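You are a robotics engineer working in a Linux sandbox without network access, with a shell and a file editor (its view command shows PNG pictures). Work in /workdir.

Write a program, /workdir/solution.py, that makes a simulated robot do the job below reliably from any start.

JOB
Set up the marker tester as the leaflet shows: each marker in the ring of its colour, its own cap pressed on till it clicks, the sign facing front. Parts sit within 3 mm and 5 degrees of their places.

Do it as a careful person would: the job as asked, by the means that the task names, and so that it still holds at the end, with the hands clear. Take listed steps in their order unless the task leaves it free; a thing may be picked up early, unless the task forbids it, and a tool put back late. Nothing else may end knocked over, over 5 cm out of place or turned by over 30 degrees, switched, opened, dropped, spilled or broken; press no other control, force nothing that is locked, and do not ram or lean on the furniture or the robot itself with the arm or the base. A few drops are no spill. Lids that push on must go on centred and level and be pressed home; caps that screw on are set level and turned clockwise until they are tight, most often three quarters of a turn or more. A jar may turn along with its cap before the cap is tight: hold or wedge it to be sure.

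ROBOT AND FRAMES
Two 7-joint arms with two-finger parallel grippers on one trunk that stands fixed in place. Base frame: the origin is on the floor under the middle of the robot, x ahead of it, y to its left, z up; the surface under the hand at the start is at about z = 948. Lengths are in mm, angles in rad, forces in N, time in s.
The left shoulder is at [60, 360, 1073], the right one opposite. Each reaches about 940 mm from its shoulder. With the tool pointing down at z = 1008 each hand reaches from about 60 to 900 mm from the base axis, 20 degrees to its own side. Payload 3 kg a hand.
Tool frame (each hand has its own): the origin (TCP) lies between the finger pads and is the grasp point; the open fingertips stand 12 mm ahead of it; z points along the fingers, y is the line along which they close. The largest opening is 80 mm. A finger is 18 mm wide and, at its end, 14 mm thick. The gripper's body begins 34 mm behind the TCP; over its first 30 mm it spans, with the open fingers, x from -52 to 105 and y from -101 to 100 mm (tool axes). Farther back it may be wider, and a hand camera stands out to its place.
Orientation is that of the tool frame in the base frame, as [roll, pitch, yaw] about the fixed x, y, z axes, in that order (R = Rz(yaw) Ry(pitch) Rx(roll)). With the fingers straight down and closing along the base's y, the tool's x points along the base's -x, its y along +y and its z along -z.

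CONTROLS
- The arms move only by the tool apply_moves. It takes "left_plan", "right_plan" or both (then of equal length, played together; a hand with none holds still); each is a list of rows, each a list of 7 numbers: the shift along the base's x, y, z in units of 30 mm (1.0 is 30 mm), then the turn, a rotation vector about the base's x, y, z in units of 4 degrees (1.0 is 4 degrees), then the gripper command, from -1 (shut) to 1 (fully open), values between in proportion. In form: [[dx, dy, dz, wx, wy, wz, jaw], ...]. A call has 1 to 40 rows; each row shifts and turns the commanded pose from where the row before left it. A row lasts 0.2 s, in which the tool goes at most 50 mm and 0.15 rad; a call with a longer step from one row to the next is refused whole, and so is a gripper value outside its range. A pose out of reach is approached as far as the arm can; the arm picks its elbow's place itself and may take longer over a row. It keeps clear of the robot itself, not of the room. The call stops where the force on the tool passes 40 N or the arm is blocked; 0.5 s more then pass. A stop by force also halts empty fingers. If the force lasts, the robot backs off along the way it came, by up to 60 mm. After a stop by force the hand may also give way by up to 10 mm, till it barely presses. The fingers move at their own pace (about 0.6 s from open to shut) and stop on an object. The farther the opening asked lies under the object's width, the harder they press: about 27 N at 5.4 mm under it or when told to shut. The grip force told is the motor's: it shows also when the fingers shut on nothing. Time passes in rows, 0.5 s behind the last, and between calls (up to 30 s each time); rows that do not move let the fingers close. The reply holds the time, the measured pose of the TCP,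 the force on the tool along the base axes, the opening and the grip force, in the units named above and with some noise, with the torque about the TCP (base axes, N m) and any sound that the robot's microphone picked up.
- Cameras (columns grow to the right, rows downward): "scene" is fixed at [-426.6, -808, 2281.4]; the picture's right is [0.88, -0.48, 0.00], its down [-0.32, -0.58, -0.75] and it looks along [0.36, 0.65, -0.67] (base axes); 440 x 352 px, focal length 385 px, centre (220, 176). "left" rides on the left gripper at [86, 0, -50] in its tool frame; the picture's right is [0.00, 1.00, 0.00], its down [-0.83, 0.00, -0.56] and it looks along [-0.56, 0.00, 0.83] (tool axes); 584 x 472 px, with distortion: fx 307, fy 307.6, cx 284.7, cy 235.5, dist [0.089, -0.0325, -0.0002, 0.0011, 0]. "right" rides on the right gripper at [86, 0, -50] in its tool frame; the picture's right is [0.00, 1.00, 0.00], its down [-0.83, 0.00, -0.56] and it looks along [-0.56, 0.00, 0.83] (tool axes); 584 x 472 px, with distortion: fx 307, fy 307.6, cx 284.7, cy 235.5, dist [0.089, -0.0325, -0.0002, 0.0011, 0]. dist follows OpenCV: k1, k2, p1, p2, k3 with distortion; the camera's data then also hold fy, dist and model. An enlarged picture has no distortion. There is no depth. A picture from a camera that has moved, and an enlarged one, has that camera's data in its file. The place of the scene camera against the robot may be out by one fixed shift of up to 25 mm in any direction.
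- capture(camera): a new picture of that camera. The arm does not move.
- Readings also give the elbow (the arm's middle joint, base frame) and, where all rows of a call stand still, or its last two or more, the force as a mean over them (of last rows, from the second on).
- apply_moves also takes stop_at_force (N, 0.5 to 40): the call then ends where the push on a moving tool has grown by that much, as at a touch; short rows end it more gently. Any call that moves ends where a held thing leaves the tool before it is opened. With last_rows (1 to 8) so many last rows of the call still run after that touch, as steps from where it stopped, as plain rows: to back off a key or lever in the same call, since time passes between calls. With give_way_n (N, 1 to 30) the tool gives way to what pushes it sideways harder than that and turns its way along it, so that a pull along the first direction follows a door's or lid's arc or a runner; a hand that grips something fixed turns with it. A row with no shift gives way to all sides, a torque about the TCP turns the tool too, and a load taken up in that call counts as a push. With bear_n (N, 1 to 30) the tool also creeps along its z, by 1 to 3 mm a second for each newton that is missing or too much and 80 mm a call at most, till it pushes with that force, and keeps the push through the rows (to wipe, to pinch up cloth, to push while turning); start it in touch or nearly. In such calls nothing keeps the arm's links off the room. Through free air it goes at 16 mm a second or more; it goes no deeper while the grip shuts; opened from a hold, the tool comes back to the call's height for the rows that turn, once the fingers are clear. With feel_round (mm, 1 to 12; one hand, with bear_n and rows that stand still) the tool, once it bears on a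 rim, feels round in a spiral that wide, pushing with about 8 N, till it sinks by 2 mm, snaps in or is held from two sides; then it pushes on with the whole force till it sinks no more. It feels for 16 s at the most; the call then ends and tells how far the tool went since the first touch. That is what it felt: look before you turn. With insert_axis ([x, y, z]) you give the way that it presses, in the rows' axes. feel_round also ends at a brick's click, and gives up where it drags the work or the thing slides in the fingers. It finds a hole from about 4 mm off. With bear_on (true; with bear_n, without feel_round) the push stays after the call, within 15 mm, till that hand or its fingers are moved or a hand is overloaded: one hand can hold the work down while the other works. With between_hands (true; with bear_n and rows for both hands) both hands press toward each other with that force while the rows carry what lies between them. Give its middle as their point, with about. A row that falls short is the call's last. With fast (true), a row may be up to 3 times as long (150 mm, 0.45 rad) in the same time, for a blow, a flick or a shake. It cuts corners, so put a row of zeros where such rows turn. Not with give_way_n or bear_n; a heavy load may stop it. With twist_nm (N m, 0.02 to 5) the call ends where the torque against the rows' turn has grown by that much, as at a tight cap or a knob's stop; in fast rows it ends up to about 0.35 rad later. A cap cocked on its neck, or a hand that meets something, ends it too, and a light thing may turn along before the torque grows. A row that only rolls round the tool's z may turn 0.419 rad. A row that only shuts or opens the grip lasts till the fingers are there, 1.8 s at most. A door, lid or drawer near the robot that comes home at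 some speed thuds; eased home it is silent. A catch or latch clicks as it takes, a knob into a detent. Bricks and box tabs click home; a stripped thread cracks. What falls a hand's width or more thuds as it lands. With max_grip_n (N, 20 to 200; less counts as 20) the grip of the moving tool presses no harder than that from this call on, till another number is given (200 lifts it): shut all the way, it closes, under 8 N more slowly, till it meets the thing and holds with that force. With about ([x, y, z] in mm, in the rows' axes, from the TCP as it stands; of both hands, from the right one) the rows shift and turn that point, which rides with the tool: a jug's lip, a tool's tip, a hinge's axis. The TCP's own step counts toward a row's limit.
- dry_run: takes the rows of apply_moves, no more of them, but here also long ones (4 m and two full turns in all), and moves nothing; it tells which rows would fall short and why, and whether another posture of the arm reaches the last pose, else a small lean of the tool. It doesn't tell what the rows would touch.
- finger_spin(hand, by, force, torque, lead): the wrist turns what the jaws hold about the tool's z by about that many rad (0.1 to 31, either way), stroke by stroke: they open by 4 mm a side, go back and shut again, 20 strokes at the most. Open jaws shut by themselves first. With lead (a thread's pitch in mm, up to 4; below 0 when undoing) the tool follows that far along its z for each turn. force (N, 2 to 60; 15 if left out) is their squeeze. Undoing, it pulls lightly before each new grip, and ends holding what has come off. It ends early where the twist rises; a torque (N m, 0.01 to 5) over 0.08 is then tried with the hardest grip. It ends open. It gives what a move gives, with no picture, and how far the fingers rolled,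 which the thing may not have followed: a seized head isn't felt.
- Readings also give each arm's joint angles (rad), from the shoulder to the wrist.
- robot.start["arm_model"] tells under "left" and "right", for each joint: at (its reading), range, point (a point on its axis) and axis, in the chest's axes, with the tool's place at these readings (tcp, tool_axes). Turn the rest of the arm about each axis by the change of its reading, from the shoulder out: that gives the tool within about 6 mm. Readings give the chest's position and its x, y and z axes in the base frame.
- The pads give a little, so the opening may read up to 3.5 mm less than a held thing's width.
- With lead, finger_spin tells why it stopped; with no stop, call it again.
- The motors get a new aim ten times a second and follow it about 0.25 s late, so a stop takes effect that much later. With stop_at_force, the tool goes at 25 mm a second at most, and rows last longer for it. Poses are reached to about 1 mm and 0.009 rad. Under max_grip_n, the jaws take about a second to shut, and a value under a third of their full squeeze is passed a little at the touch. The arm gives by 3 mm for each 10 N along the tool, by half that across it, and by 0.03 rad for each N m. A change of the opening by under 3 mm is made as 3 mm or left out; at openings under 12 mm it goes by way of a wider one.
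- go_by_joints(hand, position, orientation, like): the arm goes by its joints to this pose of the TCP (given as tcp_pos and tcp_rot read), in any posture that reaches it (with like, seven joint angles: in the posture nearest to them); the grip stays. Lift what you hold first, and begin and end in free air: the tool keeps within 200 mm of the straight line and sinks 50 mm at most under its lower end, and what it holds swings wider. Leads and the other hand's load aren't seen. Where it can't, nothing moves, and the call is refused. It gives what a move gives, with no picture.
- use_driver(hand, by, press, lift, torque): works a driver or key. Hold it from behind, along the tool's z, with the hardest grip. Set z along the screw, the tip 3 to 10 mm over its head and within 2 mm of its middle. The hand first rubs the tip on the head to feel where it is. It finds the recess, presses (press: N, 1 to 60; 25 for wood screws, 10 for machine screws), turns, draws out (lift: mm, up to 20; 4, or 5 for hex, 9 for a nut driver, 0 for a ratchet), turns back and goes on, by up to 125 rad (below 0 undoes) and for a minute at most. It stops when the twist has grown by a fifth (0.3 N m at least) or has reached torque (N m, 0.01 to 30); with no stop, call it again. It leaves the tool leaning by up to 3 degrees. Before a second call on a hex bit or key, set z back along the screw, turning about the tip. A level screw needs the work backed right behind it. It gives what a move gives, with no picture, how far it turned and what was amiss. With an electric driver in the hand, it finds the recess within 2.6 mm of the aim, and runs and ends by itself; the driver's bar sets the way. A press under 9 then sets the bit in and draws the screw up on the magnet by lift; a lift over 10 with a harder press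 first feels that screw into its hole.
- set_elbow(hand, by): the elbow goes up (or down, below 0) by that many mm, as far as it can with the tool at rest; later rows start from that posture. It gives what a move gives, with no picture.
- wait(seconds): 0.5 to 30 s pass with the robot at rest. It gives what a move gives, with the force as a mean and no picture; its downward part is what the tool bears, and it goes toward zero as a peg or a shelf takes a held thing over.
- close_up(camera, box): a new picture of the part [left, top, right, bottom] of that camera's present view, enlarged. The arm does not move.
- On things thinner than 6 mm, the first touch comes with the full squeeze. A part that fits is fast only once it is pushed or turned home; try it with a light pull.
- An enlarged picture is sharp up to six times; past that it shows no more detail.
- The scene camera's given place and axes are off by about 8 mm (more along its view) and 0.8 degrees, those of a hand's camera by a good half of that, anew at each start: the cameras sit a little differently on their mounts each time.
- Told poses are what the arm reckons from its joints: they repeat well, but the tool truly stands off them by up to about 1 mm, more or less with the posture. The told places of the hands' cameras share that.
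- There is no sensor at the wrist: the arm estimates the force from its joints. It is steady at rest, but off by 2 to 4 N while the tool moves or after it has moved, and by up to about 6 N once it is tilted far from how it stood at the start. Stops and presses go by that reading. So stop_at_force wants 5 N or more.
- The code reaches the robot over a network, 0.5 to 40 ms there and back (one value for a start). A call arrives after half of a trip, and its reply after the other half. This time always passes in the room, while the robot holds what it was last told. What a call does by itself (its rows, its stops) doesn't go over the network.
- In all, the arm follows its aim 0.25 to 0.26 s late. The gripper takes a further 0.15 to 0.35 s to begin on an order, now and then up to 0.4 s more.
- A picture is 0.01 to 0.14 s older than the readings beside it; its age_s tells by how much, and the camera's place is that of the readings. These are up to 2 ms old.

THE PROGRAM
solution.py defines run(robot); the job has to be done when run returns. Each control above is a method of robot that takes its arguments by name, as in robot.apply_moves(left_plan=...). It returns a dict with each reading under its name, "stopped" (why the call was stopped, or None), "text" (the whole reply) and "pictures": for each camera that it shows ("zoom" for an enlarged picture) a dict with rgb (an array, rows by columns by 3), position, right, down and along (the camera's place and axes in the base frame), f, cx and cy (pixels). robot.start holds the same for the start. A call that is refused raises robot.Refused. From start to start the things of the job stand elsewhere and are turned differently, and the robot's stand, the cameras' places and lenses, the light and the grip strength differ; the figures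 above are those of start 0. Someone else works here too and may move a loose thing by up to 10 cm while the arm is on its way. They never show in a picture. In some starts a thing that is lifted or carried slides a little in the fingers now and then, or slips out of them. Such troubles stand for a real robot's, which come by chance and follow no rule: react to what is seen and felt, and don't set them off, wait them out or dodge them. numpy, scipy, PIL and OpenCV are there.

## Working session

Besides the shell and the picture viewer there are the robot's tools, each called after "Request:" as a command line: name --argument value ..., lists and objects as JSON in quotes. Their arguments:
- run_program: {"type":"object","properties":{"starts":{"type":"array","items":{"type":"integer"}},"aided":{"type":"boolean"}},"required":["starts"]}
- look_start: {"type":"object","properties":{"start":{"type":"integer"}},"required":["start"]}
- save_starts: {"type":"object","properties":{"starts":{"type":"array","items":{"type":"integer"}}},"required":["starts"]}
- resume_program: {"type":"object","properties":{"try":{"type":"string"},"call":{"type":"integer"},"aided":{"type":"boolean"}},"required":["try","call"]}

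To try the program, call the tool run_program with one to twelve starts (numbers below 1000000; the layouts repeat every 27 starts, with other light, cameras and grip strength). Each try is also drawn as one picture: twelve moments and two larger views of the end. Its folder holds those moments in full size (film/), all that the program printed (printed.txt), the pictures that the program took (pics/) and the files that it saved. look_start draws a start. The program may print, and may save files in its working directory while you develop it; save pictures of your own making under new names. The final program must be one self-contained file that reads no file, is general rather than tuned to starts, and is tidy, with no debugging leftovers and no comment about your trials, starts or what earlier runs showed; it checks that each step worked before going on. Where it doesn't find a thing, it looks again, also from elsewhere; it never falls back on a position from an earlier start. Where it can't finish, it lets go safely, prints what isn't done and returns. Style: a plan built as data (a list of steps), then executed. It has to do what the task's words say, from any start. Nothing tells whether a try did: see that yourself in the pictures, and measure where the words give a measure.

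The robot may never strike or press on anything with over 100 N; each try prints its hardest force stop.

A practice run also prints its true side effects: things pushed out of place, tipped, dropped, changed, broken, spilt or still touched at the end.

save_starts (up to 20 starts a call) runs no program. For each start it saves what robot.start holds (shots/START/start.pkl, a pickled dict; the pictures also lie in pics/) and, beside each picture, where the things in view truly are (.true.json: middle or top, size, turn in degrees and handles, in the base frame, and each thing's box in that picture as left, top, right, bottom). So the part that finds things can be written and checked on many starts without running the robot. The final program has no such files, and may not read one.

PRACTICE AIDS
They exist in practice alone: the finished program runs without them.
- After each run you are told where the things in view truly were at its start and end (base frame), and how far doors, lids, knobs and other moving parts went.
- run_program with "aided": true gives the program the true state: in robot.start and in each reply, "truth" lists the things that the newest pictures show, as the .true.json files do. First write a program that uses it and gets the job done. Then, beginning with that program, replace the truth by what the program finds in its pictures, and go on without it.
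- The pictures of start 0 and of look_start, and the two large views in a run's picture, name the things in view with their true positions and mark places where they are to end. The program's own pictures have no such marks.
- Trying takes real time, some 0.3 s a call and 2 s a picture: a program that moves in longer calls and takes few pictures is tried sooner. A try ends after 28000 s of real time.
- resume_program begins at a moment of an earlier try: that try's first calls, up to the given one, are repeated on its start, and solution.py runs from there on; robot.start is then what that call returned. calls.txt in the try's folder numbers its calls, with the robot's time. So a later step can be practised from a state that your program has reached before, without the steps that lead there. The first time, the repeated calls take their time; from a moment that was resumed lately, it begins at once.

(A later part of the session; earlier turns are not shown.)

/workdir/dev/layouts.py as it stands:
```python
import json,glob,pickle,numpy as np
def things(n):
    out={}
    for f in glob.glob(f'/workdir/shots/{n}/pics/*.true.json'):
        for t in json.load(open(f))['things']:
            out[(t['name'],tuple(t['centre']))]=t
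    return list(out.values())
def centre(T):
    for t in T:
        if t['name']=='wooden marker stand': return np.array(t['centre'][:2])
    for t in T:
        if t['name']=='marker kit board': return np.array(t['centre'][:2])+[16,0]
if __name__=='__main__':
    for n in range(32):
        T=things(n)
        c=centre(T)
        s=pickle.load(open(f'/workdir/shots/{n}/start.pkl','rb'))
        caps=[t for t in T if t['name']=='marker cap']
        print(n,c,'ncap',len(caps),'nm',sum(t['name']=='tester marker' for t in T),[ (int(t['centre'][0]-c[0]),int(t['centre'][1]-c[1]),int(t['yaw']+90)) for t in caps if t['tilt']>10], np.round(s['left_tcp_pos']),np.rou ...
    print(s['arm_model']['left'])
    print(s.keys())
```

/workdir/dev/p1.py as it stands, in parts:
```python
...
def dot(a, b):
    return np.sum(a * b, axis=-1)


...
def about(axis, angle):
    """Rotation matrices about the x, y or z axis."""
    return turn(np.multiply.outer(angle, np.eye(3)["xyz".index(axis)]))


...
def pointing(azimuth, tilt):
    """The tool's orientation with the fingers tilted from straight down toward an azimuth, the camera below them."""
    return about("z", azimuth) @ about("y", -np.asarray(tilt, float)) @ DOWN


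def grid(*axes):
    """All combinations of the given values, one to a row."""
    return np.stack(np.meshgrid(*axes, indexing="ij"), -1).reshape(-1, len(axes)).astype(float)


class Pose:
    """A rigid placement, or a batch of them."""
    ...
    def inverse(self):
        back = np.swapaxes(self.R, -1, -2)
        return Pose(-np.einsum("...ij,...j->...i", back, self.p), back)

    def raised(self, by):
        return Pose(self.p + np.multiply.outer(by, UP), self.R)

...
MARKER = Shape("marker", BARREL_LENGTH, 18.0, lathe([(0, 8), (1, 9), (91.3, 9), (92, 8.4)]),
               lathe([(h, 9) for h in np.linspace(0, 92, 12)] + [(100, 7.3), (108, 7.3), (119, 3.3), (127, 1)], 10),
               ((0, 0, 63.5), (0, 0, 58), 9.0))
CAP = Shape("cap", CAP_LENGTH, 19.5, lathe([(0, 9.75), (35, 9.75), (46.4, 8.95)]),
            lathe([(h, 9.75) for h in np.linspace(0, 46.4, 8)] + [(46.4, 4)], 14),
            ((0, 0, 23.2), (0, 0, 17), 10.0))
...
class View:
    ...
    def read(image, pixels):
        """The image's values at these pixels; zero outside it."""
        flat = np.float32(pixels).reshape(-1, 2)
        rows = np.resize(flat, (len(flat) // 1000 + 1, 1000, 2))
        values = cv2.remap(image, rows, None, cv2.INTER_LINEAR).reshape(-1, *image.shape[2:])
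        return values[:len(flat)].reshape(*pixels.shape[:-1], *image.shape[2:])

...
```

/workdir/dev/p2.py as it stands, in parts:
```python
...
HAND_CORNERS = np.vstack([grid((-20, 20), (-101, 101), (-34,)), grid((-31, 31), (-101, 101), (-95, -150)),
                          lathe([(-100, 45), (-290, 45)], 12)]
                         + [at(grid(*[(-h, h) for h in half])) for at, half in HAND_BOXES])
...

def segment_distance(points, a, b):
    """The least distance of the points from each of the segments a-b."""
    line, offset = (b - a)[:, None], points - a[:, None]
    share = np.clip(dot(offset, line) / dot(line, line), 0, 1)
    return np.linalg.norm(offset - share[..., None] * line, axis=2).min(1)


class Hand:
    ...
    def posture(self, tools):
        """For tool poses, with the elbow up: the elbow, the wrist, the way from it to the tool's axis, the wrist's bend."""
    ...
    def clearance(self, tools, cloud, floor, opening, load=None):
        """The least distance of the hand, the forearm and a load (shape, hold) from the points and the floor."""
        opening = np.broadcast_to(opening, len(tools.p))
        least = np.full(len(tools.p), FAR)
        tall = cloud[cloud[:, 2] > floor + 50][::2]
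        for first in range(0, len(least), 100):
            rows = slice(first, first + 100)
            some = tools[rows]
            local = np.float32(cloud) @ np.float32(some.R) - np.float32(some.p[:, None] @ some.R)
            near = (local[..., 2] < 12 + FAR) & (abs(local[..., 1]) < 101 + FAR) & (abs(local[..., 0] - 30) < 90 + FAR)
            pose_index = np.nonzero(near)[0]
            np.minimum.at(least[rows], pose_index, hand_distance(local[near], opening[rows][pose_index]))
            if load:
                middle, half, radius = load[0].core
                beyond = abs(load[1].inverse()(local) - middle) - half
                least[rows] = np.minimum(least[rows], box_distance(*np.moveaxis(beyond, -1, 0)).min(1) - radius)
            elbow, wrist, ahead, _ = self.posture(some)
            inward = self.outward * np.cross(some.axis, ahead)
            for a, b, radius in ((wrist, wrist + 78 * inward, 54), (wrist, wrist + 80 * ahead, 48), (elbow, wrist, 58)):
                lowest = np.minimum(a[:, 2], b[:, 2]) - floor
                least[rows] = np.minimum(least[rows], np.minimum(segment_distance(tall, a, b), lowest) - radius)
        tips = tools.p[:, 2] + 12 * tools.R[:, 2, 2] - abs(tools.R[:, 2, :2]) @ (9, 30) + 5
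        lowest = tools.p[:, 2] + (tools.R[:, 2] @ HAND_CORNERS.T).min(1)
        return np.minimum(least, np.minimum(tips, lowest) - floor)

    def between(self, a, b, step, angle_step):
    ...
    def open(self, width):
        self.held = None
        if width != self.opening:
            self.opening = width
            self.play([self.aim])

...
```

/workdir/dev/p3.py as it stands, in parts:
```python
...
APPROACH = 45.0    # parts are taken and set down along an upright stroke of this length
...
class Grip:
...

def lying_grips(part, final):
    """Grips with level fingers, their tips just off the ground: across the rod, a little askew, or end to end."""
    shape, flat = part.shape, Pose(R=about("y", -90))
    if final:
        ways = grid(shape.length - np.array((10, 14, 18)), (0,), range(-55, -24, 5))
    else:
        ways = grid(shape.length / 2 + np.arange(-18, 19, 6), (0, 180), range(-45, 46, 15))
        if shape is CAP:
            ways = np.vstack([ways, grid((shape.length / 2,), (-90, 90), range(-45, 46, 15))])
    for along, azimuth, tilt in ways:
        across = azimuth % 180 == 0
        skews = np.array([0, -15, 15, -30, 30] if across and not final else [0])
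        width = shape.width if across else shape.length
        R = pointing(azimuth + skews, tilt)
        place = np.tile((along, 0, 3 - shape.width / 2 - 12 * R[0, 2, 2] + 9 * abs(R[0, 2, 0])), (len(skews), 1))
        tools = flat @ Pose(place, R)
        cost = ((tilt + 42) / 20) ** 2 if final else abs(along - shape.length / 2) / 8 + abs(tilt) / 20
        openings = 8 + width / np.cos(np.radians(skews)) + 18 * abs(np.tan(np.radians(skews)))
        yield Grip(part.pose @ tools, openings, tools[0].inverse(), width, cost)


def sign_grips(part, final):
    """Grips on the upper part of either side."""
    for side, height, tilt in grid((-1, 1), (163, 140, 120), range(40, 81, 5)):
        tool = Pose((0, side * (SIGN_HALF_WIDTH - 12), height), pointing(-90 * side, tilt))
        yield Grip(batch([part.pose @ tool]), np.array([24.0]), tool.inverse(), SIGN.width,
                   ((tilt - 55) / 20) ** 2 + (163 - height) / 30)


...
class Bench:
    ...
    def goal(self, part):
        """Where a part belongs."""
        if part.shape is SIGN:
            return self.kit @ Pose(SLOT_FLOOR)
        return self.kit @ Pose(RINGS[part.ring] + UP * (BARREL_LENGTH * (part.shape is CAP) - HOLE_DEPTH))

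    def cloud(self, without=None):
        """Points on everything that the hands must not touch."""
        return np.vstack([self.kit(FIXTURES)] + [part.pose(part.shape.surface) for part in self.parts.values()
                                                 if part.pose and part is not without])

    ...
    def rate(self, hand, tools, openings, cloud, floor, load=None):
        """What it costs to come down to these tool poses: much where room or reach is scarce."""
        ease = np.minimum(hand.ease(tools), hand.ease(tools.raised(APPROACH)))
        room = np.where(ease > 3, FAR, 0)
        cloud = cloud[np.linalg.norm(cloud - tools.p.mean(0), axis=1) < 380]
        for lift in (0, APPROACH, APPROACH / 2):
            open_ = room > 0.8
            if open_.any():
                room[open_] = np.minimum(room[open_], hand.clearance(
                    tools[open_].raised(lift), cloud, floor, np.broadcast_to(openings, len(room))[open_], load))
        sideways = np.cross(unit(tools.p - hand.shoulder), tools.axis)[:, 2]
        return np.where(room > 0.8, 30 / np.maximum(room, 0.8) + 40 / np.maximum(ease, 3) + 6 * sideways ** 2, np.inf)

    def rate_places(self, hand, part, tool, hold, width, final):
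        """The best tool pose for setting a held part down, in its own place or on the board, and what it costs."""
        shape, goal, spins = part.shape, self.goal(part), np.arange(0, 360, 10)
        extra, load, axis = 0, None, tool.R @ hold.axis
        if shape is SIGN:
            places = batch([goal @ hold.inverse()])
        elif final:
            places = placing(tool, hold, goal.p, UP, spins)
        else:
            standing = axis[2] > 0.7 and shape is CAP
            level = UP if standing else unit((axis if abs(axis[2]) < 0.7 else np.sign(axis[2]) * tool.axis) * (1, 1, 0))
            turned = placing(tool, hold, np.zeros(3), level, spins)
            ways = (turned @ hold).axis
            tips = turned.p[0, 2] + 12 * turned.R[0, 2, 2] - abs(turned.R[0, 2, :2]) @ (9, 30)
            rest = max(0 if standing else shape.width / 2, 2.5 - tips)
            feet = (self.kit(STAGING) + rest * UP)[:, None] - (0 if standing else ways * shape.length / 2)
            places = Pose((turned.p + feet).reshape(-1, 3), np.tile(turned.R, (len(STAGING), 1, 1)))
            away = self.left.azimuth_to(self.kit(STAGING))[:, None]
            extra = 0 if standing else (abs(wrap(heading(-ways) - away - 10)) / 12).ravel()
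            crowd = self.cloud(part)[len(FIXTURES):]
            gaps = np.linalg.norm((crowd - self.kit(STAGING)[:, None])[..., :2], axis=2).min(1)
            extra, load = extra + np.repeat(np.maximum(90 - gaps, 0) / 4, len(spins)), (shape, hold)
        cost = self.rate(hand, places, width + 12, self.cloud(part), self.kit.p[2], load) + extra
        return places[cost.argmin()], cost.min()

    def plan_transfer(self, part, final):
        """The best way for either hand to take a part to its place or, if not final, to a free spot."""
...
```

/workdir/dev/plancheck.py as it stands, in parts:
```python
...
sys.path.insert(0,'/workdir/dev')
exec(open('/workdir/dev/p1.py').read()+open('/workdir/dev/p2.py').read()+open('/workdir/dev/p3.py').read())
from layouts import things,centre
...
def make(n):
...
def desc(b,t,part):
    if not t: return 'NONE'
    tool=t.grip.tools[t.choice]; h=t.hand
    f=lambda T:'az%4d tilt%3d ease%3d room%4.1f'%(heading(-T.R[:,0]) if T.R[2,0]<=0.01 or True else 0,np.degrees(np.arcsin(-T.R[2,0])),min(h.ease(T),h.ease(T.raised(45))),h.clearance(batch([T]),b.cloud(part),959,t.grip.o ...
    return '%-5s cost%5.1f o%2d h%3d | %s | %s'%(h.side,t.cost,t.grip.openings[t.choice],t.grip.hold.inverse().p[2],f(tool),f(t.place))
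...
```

```bash
cd /workdir; python3 - <<'E'
s=open('dev/p3.py').read()
a=s.index('def lying_grips'); b=s.index('def sign_grips')
s=s[:a]+'''def lying_grips(part, final):
    """Grips with the fingertips just off the ground: across the rod, perhaps askew or leaning, or end to end."""
    shape, flat = part.shape, Pose(R=about("y", -90))
    if final:
        ways = grid(shape.length - np.array((10, 14, 18)), (0,), range(-55, -24, 5), (0,), (3,))
    else:
        spread, tilts = shape.length / 2 + np.arange(-18, 19, 4.5), range(-40, 41, 10)
        ways = np.vstack([grid(spread, (0, 180), tilts, (0,), (3, 5.5)), grid(spread, (0, 180), tilts, (-6, 6), (2.5,))])
        if shape is CAP:
            ways = np.vstack([ways, grid((shape.length / 2,), (-90, 90), tilts, (0,), (3, 6))])
    for along, azimuth, tilt, lean, gap in ways:
        across = azimuth % 180 == 0
        skews = np.array([0] if final else [0, -10, 10, -20, 20, -30, 30][:7 if across else 3])
        width, length = (shape.width, 18) if across else (shape.length, shape.width)
        openings = 8 + width / np.cos(np.radians(skews)) + length * abs(np.tan(np.radians(skews)))
        R = about("x", lean) @ pointing(azimuth + skews, tilt)
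        height = gap - shape.width / 2 - fingertip_height(R[0])
        tools = flat @ Pose(np.tile(about("x", lean) @ (along, 0, height), (len(skews), 1)), R)
        cost = ((tilt + 42) / 20) ** 2 if final else abs(along - shape.length / 2) / 8 + abs(tilt) / 20
        yield Grip(part.pose @ tools, openings, tools[0].inverse(), width, cost + abs(lean) / 2 + max(gap - 3, 0) / 2)


'''+s[b:]
s=s.replace('''            tips = turned.p[0, 2] + 12 * turned.R[0, 2, 2] - abs(turned.R[0, 2, :2]) @ (9, 30)
            rest = max(0 if standing else shape.width / 2, 2.5 - tips)''','''            rest = max(0 if standing else shape.width / 2, 2 - turned.p[0, 2] - fingertip_height(turned.R[0]))''')
s=s.replace('''        cloud = cloud[np.linalg.norm(cloud - tools.p.mean(0), axis=1) < 380]
        for lift in (0, APPROACH, APPROACH / 2):
            open_ = room > 0.8
            if open_.any():
                room[open_] = np.minimum(room[open_], hand.clearance(
                    tools[open_].raised(lift), cloud, floor, np.broadcast_to(openings, len(room))[open_], load))
''','''        away = np.linalg.norm(cloud - tools.p.mean(0), axis=1)
        near, around = cloud[away < 50], cloud[away < 380]
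        for points, lift in ((near, 0), (around[::7], 0), (around, 0), (around, APPROACH), (around, APPROACH / 2)):
            left = np.nonzero(room > 0.8)[0]
            if len(points) and len(left):
                room[left] = np.minimum(room[left], hand.clearance(
                    tools[left].raised(lift), points, floor, np.broadcast_to(openings, len(room))[left], load))
''')
open('dev/p3.py','w').write(s)
s=open('dev/p2.py').read()
s=s.replace('''def segment_distance(points, a, b):
    """The least distance of the points from each of the segments a-b."""
    line, offset = (b - a)[:, None], points - a[:, None]
    share = np.clip(dot(offset, line) / dot(line, line), 0, 1)
    return np.linalg.norm(offset - share[..., None] * line, axis=2).min(1)
''','''def fingertip_height(R):
    """How high the lowest corner of the slightly open fingers is above the TCP."""
    return 12 * R[..., 2, 2] - abs(R[..., 2, :2]) @ (9, 29)


def segment_distance(points, a, b):
    """The least distance of the points from each of the segments a-b."""
    line = b - a
    along, squared = points @ line.T - dot(a, line), dot(points, points)[:, None] - 2 * points @ a.T + dot(a, a)
    share = np.clip(along / dot(line, line), 0, 1)
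    return np.sqrt(abs(squared - 2 * share * along + share ** 2 * dot(line, line)).min(0, initial=1e6))
''')
s=s.replace('''        tips = tools.p[:, 2] + 12 * tools.R[:, 2, 2] - abs(tools.R[:, 2, :2]) @ (9, 30) + 5
        lowest = tools.p[:, 2] + (tools.R[:, 2] @ HAND_CORNERS.T).min(1)
        return np.minimum(least, np.minimum(tips, lowest) - floor)
''','''        lowest = np.minimum(fingertip_height(tools.R) + 5, (tools.R[:, 2] @ HAND_CORNERS.T).min(1))
        return np.minimum(least, tools.p[:, 2] + lowest - floor)
''')
s=s.replace('''            elbow, wrist, ahead, _ = self.posture(some)
            inward = self.outward * np.cross(some.axis, ahead)
            for a, b, radius in ((wrist, wrist + 78 * inward, 54), (wrist, wrist + 80 * ahead, 48), (elbow, wrist, 58)):
                lowest = np.minimum(a[:, 2], b[:, 2]) - floor
                least[rows] = np.minimum(least[rows], np.minimum(segment_distance(tall, a, b), lowest) - radius)
''','''        elbow, wrist, ahead, _ = self.posture(tools)
        inward = self.outward * np.cross(tools.axis, ahead)
        for end, radius in ((wrist + 78 * inward, 54), (wrist + 80 * ahead, 48), (elbow, 58)):
            above = np.minimum(wrist[:, 2], end[:, 2]) - floor
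            least = np.minimum(least, np.minimum(segment_distance(tall, wrist, end), above) - radius)
''')
open('dev/p2.py','w').write(s)
E
(python3 dev/plancheck.py 0 1 2 4 5 6 7 8 9 10 11 12 > /tmp/pc1.txt & python3 dev/plancheck.py 13 14 15 16 17 18 19 20 21 22 23 24 3 > /tmp/pc2.txt; wait); cat /tmp/pc1.txt | head -60; cat /tmp/pc1.txt /tmp/pc2.txt | awk '/==/{l=$3} /NONE/ || /cost *(1[4-9]|[2-9][0-9])\./ {print l, $0}'
```

```text
== layout 0 [741.  60. 959.]
blue marker    up  final right cost  3.4 o30 h 80 | az  50 tilt 45 ease 87 room25.7 | az  29 tilt 44 ease 82 room30.0 0.2s
black marker   up  final right cost  3.8 o30 h 83 | az  40 tilt 50 ease 51 room26.7 | az  29 tilt 49 ease112 room30.0 0.2s
purple marker  up  final left  cost  7.0 o30 h 84 | az -10 tilt 45 ease119 room17.9 | az   0 tilt 44 ease 91 room 7.8 0.1s
purple cap     up  final left  cost  5.6 o31 h 38 | az -50 tilt 35 ease123 room14.6 | az -29 tilt 34 ease121 room11.7 0.3s
black cap      up  final left  cost  7.0 o31 h 39 | az -50 tilt 25 ease 41 room15.3 | az -49 tilt 24 ease 60 room12.5 0.3s
blue cap       up  relay right cost  4.2 o31 h 39 | az  50 tilt 10 ease 45 room16.9 | az  39 tilt  9 ease118 room30.0 0.8s
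blue cap       up  final left  cost  4.9 o31 h 38 | az -39 tilt 29 ease121 room29.1 | az -39 tilt 29 ease116 room12.0 0.5s
orange marker  up  final left  cost  3.4 o30 h 80 | az -10 tilt 40 ease114 room29.6 | az -19 tilt 39 ease110 room22.0 0.1s
red marker     up  final left  cost  6.3 o30 h 83 | az   0 tilt 50 ease 96 room12.4 | az -40 tilt 49 ease134 room14.1 0.1s
green marker   up  final left  cost  6.0 o30 h 84 | az -10 tilt 35 ease119 room30.0 | az  20 tilt 34 ease 66 room11.2 0.3s
orange cap     lie relay left  cost  9.9 o27 h  9 | az-178 tilt  0 ease 55 room10.5 | az -18 tilt  0 ease107 room10.5 9.6s
orange cap     lie final left  cost  7.9 o27 h 36 | az 162 tilt-45 ease 38 room 8.0 | az -17 tilt 44 ease108 room 9.8 0.3s
green cap      up  final right cost  8.3 o31 h 38 | az   9 tilt 40 ease103 room 7.2 | az  39 tilt 39 ease125 room11.6 0.1s
red cap        lie relay right cost 15.2 o35 h 41 | az -70 tilt  0 ease 27 room 6.9 | az -10 tilt  0 ease 60 room 8.0 1.9s
red cap        lie final left  cost  7.8 o27 h 36 | az 169 tilt-44 ease 42 room 8.0 | az -20 tilt 45 ease114 room 9.7 0.3s
sign           up  final right cost  8.8 o24 h163 | az   0 tilt 59 ease102 room30.0 | az  89 tilt 59 ease 20 room18.5 0.1s
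== layout 1 [741. 160. 959.]
blue marker    up  final left  cost  4.0 o30 h 84 | az  19 tilt 34 ease 92 room19.2 | az -20 tilt 34 ease122 room26.4 0.2s
black marker   up  final left  cost  3.9 o30 h 84 | az   0 tilt 40 ease118 room30.0 | az  10 tilt 39 ease 84 room23.7 0.2s
purple marker  up  final left  cost  6.9 o30 h 84 | az -10 tilt 45 ease128 room17.9 | az   0 tilt 44 ease 98 room 7.8 0.1s
purple cap     up  final left  cost  5.6 o31 h 38 | az -40 tilt 34 ease119 room14.6 | az -19 tilt 34 ease118 room11.7 0.3s
black cap      lie relay left  cost 11.8 o54 h 23 | az -49 tilt  0 ease 35 room 5.0 | az -99 tilt  0 ease111 room11.0 0.8s
black cap      lie final right cost  8.9 o27 h 36 | az 171 tilt-34 ease 84 room 8.0 | az  30 tilt 55 ease 85 room 9.2 0.3s
blue cap       lie relay left  cost 26.1 o30 h  5 | az 164 tilt-10 ease 39 room 2.2 | az  -5 tilt -9 ease 98 room 7.5 1.5s
blue cap       lie final left  cost  7.9 o27 h 36 | az 175 tilt-45 ease 38 room 8.0 | az -14 tilt 44 ease117 room 9.6 0.2s
orange marker  up  final left  cost  3.2 o30 h 80 | az   0 tilt 40 ease112 room30.0 | az -10 tilt 39 ease107 room24.8 0.1s
red marker     up  final left  cost  6.4 o30 h 83 | az   0 tilt 50 ease 75 room12.4 | az -19 tilt 49 ease122 room11.4 0.1s
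green marker   up  final left  cost  5.7 o30 h 84 | az   0 tilt 35 ease117 room30.0 | az  19 tilt 34 ease 73 room11.2 0.2s
orange cap     lie relay right cost  9.0 o54 h 23 | az -36 tilt 10 ease 45 room11.0 | az  73 tilt  9 ease111 room11.0 4.7s
orange cap     lie final left  cost  7.9 o27 h 36 | az 163 tilt-45 ease 39 room 8.0 | az -16 tilt 44 ease114 room 9.7 0.3s
green cap      up  final right cost  8.5 o31 h 38 | az   9 tilt 40 ease 96 room 7.2 | az  39 tilt 39 ease101 room11.6 0.1s
red cap        lie relay left  cost 15.0 o30 h 14 | az -72 tilt 30 ease 26 room 6.7 | az  -1 tilt 29 ease104 room10.5 0.6s
red cap        lie final left  cost  7.9 o27 h 36 | az 177 tilt-39 ease 40 room 8.0 | az -12 tilt 50 ease114 room 9.5 0.4s
sign           up  final right cost 12.4 o24 h162 | az   0 tilt 79 ease 94 room30.0 | az  89 tilt 79 ease 12 room21.2 0.2s
== layout 2 [741.  10. 959.]
blue marker    up  final right cost  3.2 o30 h 84 | az  50 tilt 40 ease109 room25.7 | az  29 tilt 39 ease 96 room30.0 0.2s
black marker   up  final right cost  3.4 o30 h 80 | az  29 tilt 40 ease 64 room30.0 | az  29 tilt 39 ease120 room30.0 0.1s
purple marker  up  final left  cost  7.1 o30 h 84 | az -19 tilt 45 ease125 room19.5 | az   0 tilt 44 ease 88 room 7.8 0.2s
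purple cap     up  final right cost  5.7 o31 h 38 | az   9 tilt 35 ease110 room14.6 | az  29 tilt 34 ease 93 room11.7 0.3s
black cap      up  final right cost  7.7 o31 h 39 | az -59 tilt 25 ease 41 room14.8 | az  40 tilt 24 ease 78 room12.4 0.2s
blue cap       lie relay right cost 14.2 o58 h 23 | az  61 tilt 19 ease 75 room 5.4 | az  70 tilt 19 ease127 room10.5 2.0s
blue cap       lie final left  cost  7.9 o27 h 36 | az 160 tilt-39 ease 41 room 8.0 | az -19 tilt 50 ease110 room 9.7 0.3s
orange marker  up  final left  cost  3.4 o30 h 84 | az -19 tilt 39 ease120 room30.0 | az -19 tilt 39 ease106 room22.0 0.1s
red marker     up  final left  cost  6.3 o30 h 83 | az   0 tilt 50 ease101 room12.4 | az -40 tilt 49 ease130 room14.1 0.1s
green marker   up  final left  cost  6.2 o30 h 84 | az -10 tilt 35 ease116 room30.0 | az  20 tilt 34 ease 63 room11.2 0.3s
orange cap     up  final right cost  5.6 o31 h 38 | az  19 tilt 34 ease114 room14.6 | az  29 tilt 34 ease115 room11.7 0.3s
green cap      up  final right cost  8.3 o31 h 38 | az   9 tilt 40 ease106 room 7.2 | az  39 tilt 39 ease128 room11.6 0.1s
red cap        up  final right cost 12.2 o31 h 38 | az -50 tilt 40 ease 52 room 7.5 | az -19 tilt 39 ease 61 room 9.6 0.2s
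sign           up  final right cost  8.1 o24 h163 | az   0 tilt 55 ease106 room30.0 | az  89 tilt 55 ease 24 room18.2 0.1s
== layout 4 [741.  10. 959.]
purple cap     lie relay right cost 13.1 o30 h 27 | az  77 tilt  0 ease108 room 4.7 | az 157 tilt  0 ease 85 room10.5 2.1s
purple cap     lie final left  cost  8.1 o27 h 36 | az 157 tilt-45 ease 41 room 8.0 | az -12 tilt 44 ease101 room 9.6 0.3s
black cap      up  final right cost  7.7 o31 h 39 | az -59 tilt 25 ease 41 room14.8 | az  40 tilt 24 ease 78 room12.4 0.2s
blue cap       up  relay right cost  4.0 o31 h 39 | az  50 tilt 10 ease 59 room16.9 | az  39 tilt  9 ease118 room30.0 0.5s
blue cap       up  final left  cost  4.9 o31 h 38 | az -39 tilt 29 ease121 room29.1 | az -39 tilt 29 ease101 room12.0 0.5s
orange cap     up  final right cost  5.6 o31 h 38 | az  19 tilt 34 ease114 room14.6 | az  29 tilt 34 ease115 room11.7 0.4s
green cap      up  final right cost  8.3 o31 h 38 | az   9 tilt 40 ease106 room 7.2 | az  39 tilt 39 ease128 room11.6 0.1s
red cap        lie relay right cost 11.6 o58 h 23 | az -57 tilt 10 ease 44 room 7.0 | az  63 tilt  9 ease120 room 8.0 0.8s
red cap        lie final left  cost  7.9 o27 h 36 | az 153 tilt-45 ease 40 room 8.0 | az -26 tilt 44 ease117 room 9.5 0.3s
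0 red cap        lie relay right cost 15.2 o35 h 41 | az -70 tilt  0 ease 27 room 6.9 | az -10 tilt  0 ease 60 room 8.0 1.9s
1 blue cap       lie relay left  cost 26.1 o30 h  5 | az 164 tilt-10 ease 39 room 2.2 | az  -5 tilt -9 ease 98 room 7.5 1.5s
1 red cap        lie relay left  cost 15.0 o30 h 14 | az -72 tilt 30 ease 26 room 6.7 | az  -1 tilt 29 ease104 room10.5 0.6s
2 blue cap       lie relay right cost 14.2 o58 h 23 | az  61 tilt 19 ease 75 room 5.4 | az  70 tilt 19 ease127 room10.5 2.0s
5 blue cap       lie relay right cost 32.6 o40 h 32 | az  54 tilt 29 ease 63 room 2.1 | az 153 tilt 29 ease 57 room 6.3 0.6s
5 red cap        lie final NONE 0.2s
6 purple cap     lie relay right cost 14.7 o27 h  5 | az -72 tilt  0 ease 21 room 5.5 | az 147 tilt  0 ease 96 room 8.0 11.8s
8 red cap        lie relay right cost 21.0 o27 h 41 | az -90 tilt-10 ease  8 room 3.7 | az -20 tilt -9 ease 57 room10.5 0.4s
9 black cap      lie relay right cost 16.2 o35 h  9 | az -55 tilt  0 ease 39 room 5.1 | az 153 tilt  0 ease 90 room10.5 2.1s
9 blue cap       lie relay right cost 17.4 o40 h 32 | az 129 tilt  0 ease 31 room 5.1 | az 158 tilt  0 ease 87 room10.5 2.3s
10 blue cap       lie relay right cost 16.9 o58 h 23 | az 126 tilt-19 ease 46 room 6.6 | az-133 tilt-19 ease 19 room11.0 1.1s
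13 blue cap       lie relay left  cost 33.8 o58 h 23 | az 130 tilt-19 ease  6 room 1.5 | az -99 tilt-19 ease101 room10.5 0.4s
17 blue cap       lie relay right cost 19.3 o58 h 23 | az  56 tilt 19 ease 66 room 2.7 | az  75 tilt 19 ease123 room10.5 0.9s
22 black cap      lie relay right cost 14.9 o54 h 23 | az -59 tilt  0 ease 33 room 5.6 | az-129 tilt  0 ease 18 room11.0 1.3s
```

```bash
cd /workdir; python3 - <<'E'
s=open('dev/p3.py').read()
s=s.replace("np.arange(-18, 19, 4.5), range(-40, 41, 10)","np.arange(-18, 19, 4.5), range(-50, 51, 10)")
s=s.replace("[0, -10, 10, -20, 20, -30, 30][:7 if across else 3]","[0, -10, 10, -20, 20, -30, 30, -40, 40, -50, 50][:11 if across else 5]")
s=s.replace("openings = 8 + width / np.cos(np.radians(skews)) + length * abs(np.tan(np.radians(skews)))",
"openings = 8 + width / np.cos(np.radians(skews)) + 18 * abs(np.tan(np.radians(skews)))").replace("width, length = (shape.width, 18) if across else (shape.length, shape.width)","width = shape.width if across else shape.length")
open('dev/p3.py','w').write(s)
E
cat > /tmp/an6.py <<'E'
import sys,re
sys.path.insert(0,'/workdir/dev')
from plancheck import *
for n,ring in ((5,0),(5,3),(13,0),(1,0),(17,0),(8,3)):
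  for mode in ('normal','alone','early'):
    b=make(n)
    if mode!='early':
      for r in range(3 if ring<3 else 6): b.parts[MARKER,r].pose=b.goal(b.parts[MARKER,r])
      for r in range(3 if ring<3 and mode=='normal' else 6):
        if r!=ring: b.parts[CAP,r].pose=b.goal(b.parts[CAP,r]) if r<3 or ring>2 else None
    part=b.parts[CAP,ring]; t0=time.time()
    print(n,part,mode,desc(b,b.plan_transfer(part,False),part),round(time.time()-t0,1))
E
python3 /tmp/an6.py
```

```text
5 blue cap normal right cost 22.9 o63 h 23 | az -25 tilt 10 ease  4 room 4.5 | az  74 tilt  9 ease111 room 8.0 0.8
5 blue cap alone right cost 22.9 o63 h 23 | az -25 tilt 10 ease  4 room 4.5 | az  74 tilt  9 ease111 room 8.0 0.7
5 blue cap early right cost 22.9 o63 h 23 | az -25 tilt 10 ease  4 room 4.5 | az  74 tilt  9 ease111 room 8.0 0.6
5 red cap normal right cost 24.6 o48 h 23 | az -89 tilt 13 ease  7 room 7.7 | az  -9 tilt  9 ease 63 room 8.1 0.7
5 red cap alone right cost 24.6 o48 h 23 | az -89 tilt 13 ease  7 room 7.7 | az  -9 tilt  9 ease 63 room 8.1 0.7
5 red cap early right cost 31.2 o48 h 18 | az -89 tilt 10 ease  7 room 2.4 | az  -8 tilt  9 ease 64 room10.5 0.5
13 blue cap normal left  cost 27.1 o63 h 23 | az 140 tilt-10 ease  6 room 2.3 | az -99 tilt -9 ease107 room 8.0 0.8
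13 blue cap alone left  cost 18.1 o63 h 23 | az 140 tilt-19 ease 16 room 4.7 | az-109 tilt-19 ease103 room 8.0 0.8
13 blue cap early left  cost 27.3 o63 h 23 | az 140 tilt-10 ease  5 room 3.0 | az -99 tilt -9 ease106 room11.0 0.5
1 blue cap normal left  cost 26.1 o30 h  5 | az 164 tilt-10 ease 39 room 2.2 | az  -5 tilt -9 ease 98 room 7.5 1.4
1 blue cap alone left  cost 20.1 o35 h 41 | az 136 tilt-19 ease 13 room 4.4 | az  -3 tilt-19 ease 86 room 8.0 1.4
1 blue cap early left  cost 22.7 o27 h  5 | az 154 tilt -9 ease 33 room 2.8 | az  -5 tilt -9 ease 98 room 7.5 0.8
17 blue cap normal right cost 19.2 o58 h 23 | az  56 tilt 19 ease 66 room 2.7 | az  75 tilt 19 ease123 room10.5 0.7
17 blue cap alone right cost 18.6 o27 h 32 | az 137 tilt  9 ease 16 room 4.5 | az 157 tilt  9 ease 86 room 7.5 1.5
17 blue cap early right cost 26.2 o63 h 23 | az  66 tilt 29 ease 78 room 2.1 | az  55 tilt 29 ease135 room11.0 0.4
8 red cap normal right cost 21.0 o27 h 41 | az -90 tilt-10 ease  8 room 3.7 | az -20 tilt -9 ease 57 room10.5 0.5
8 red cap alone right cost 21.0 o27 h 41 | az -90 tilt-10 ease  8 room 3.7 | az -20 tilt -9 ease 57 room10.5 0.5
8 red cap early right cost 23.1 o30 h  5 | az -80 tilt 10 ease 19 room 2.5 | az -19 tilt  9 ease 60 room10.5 0.4
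```

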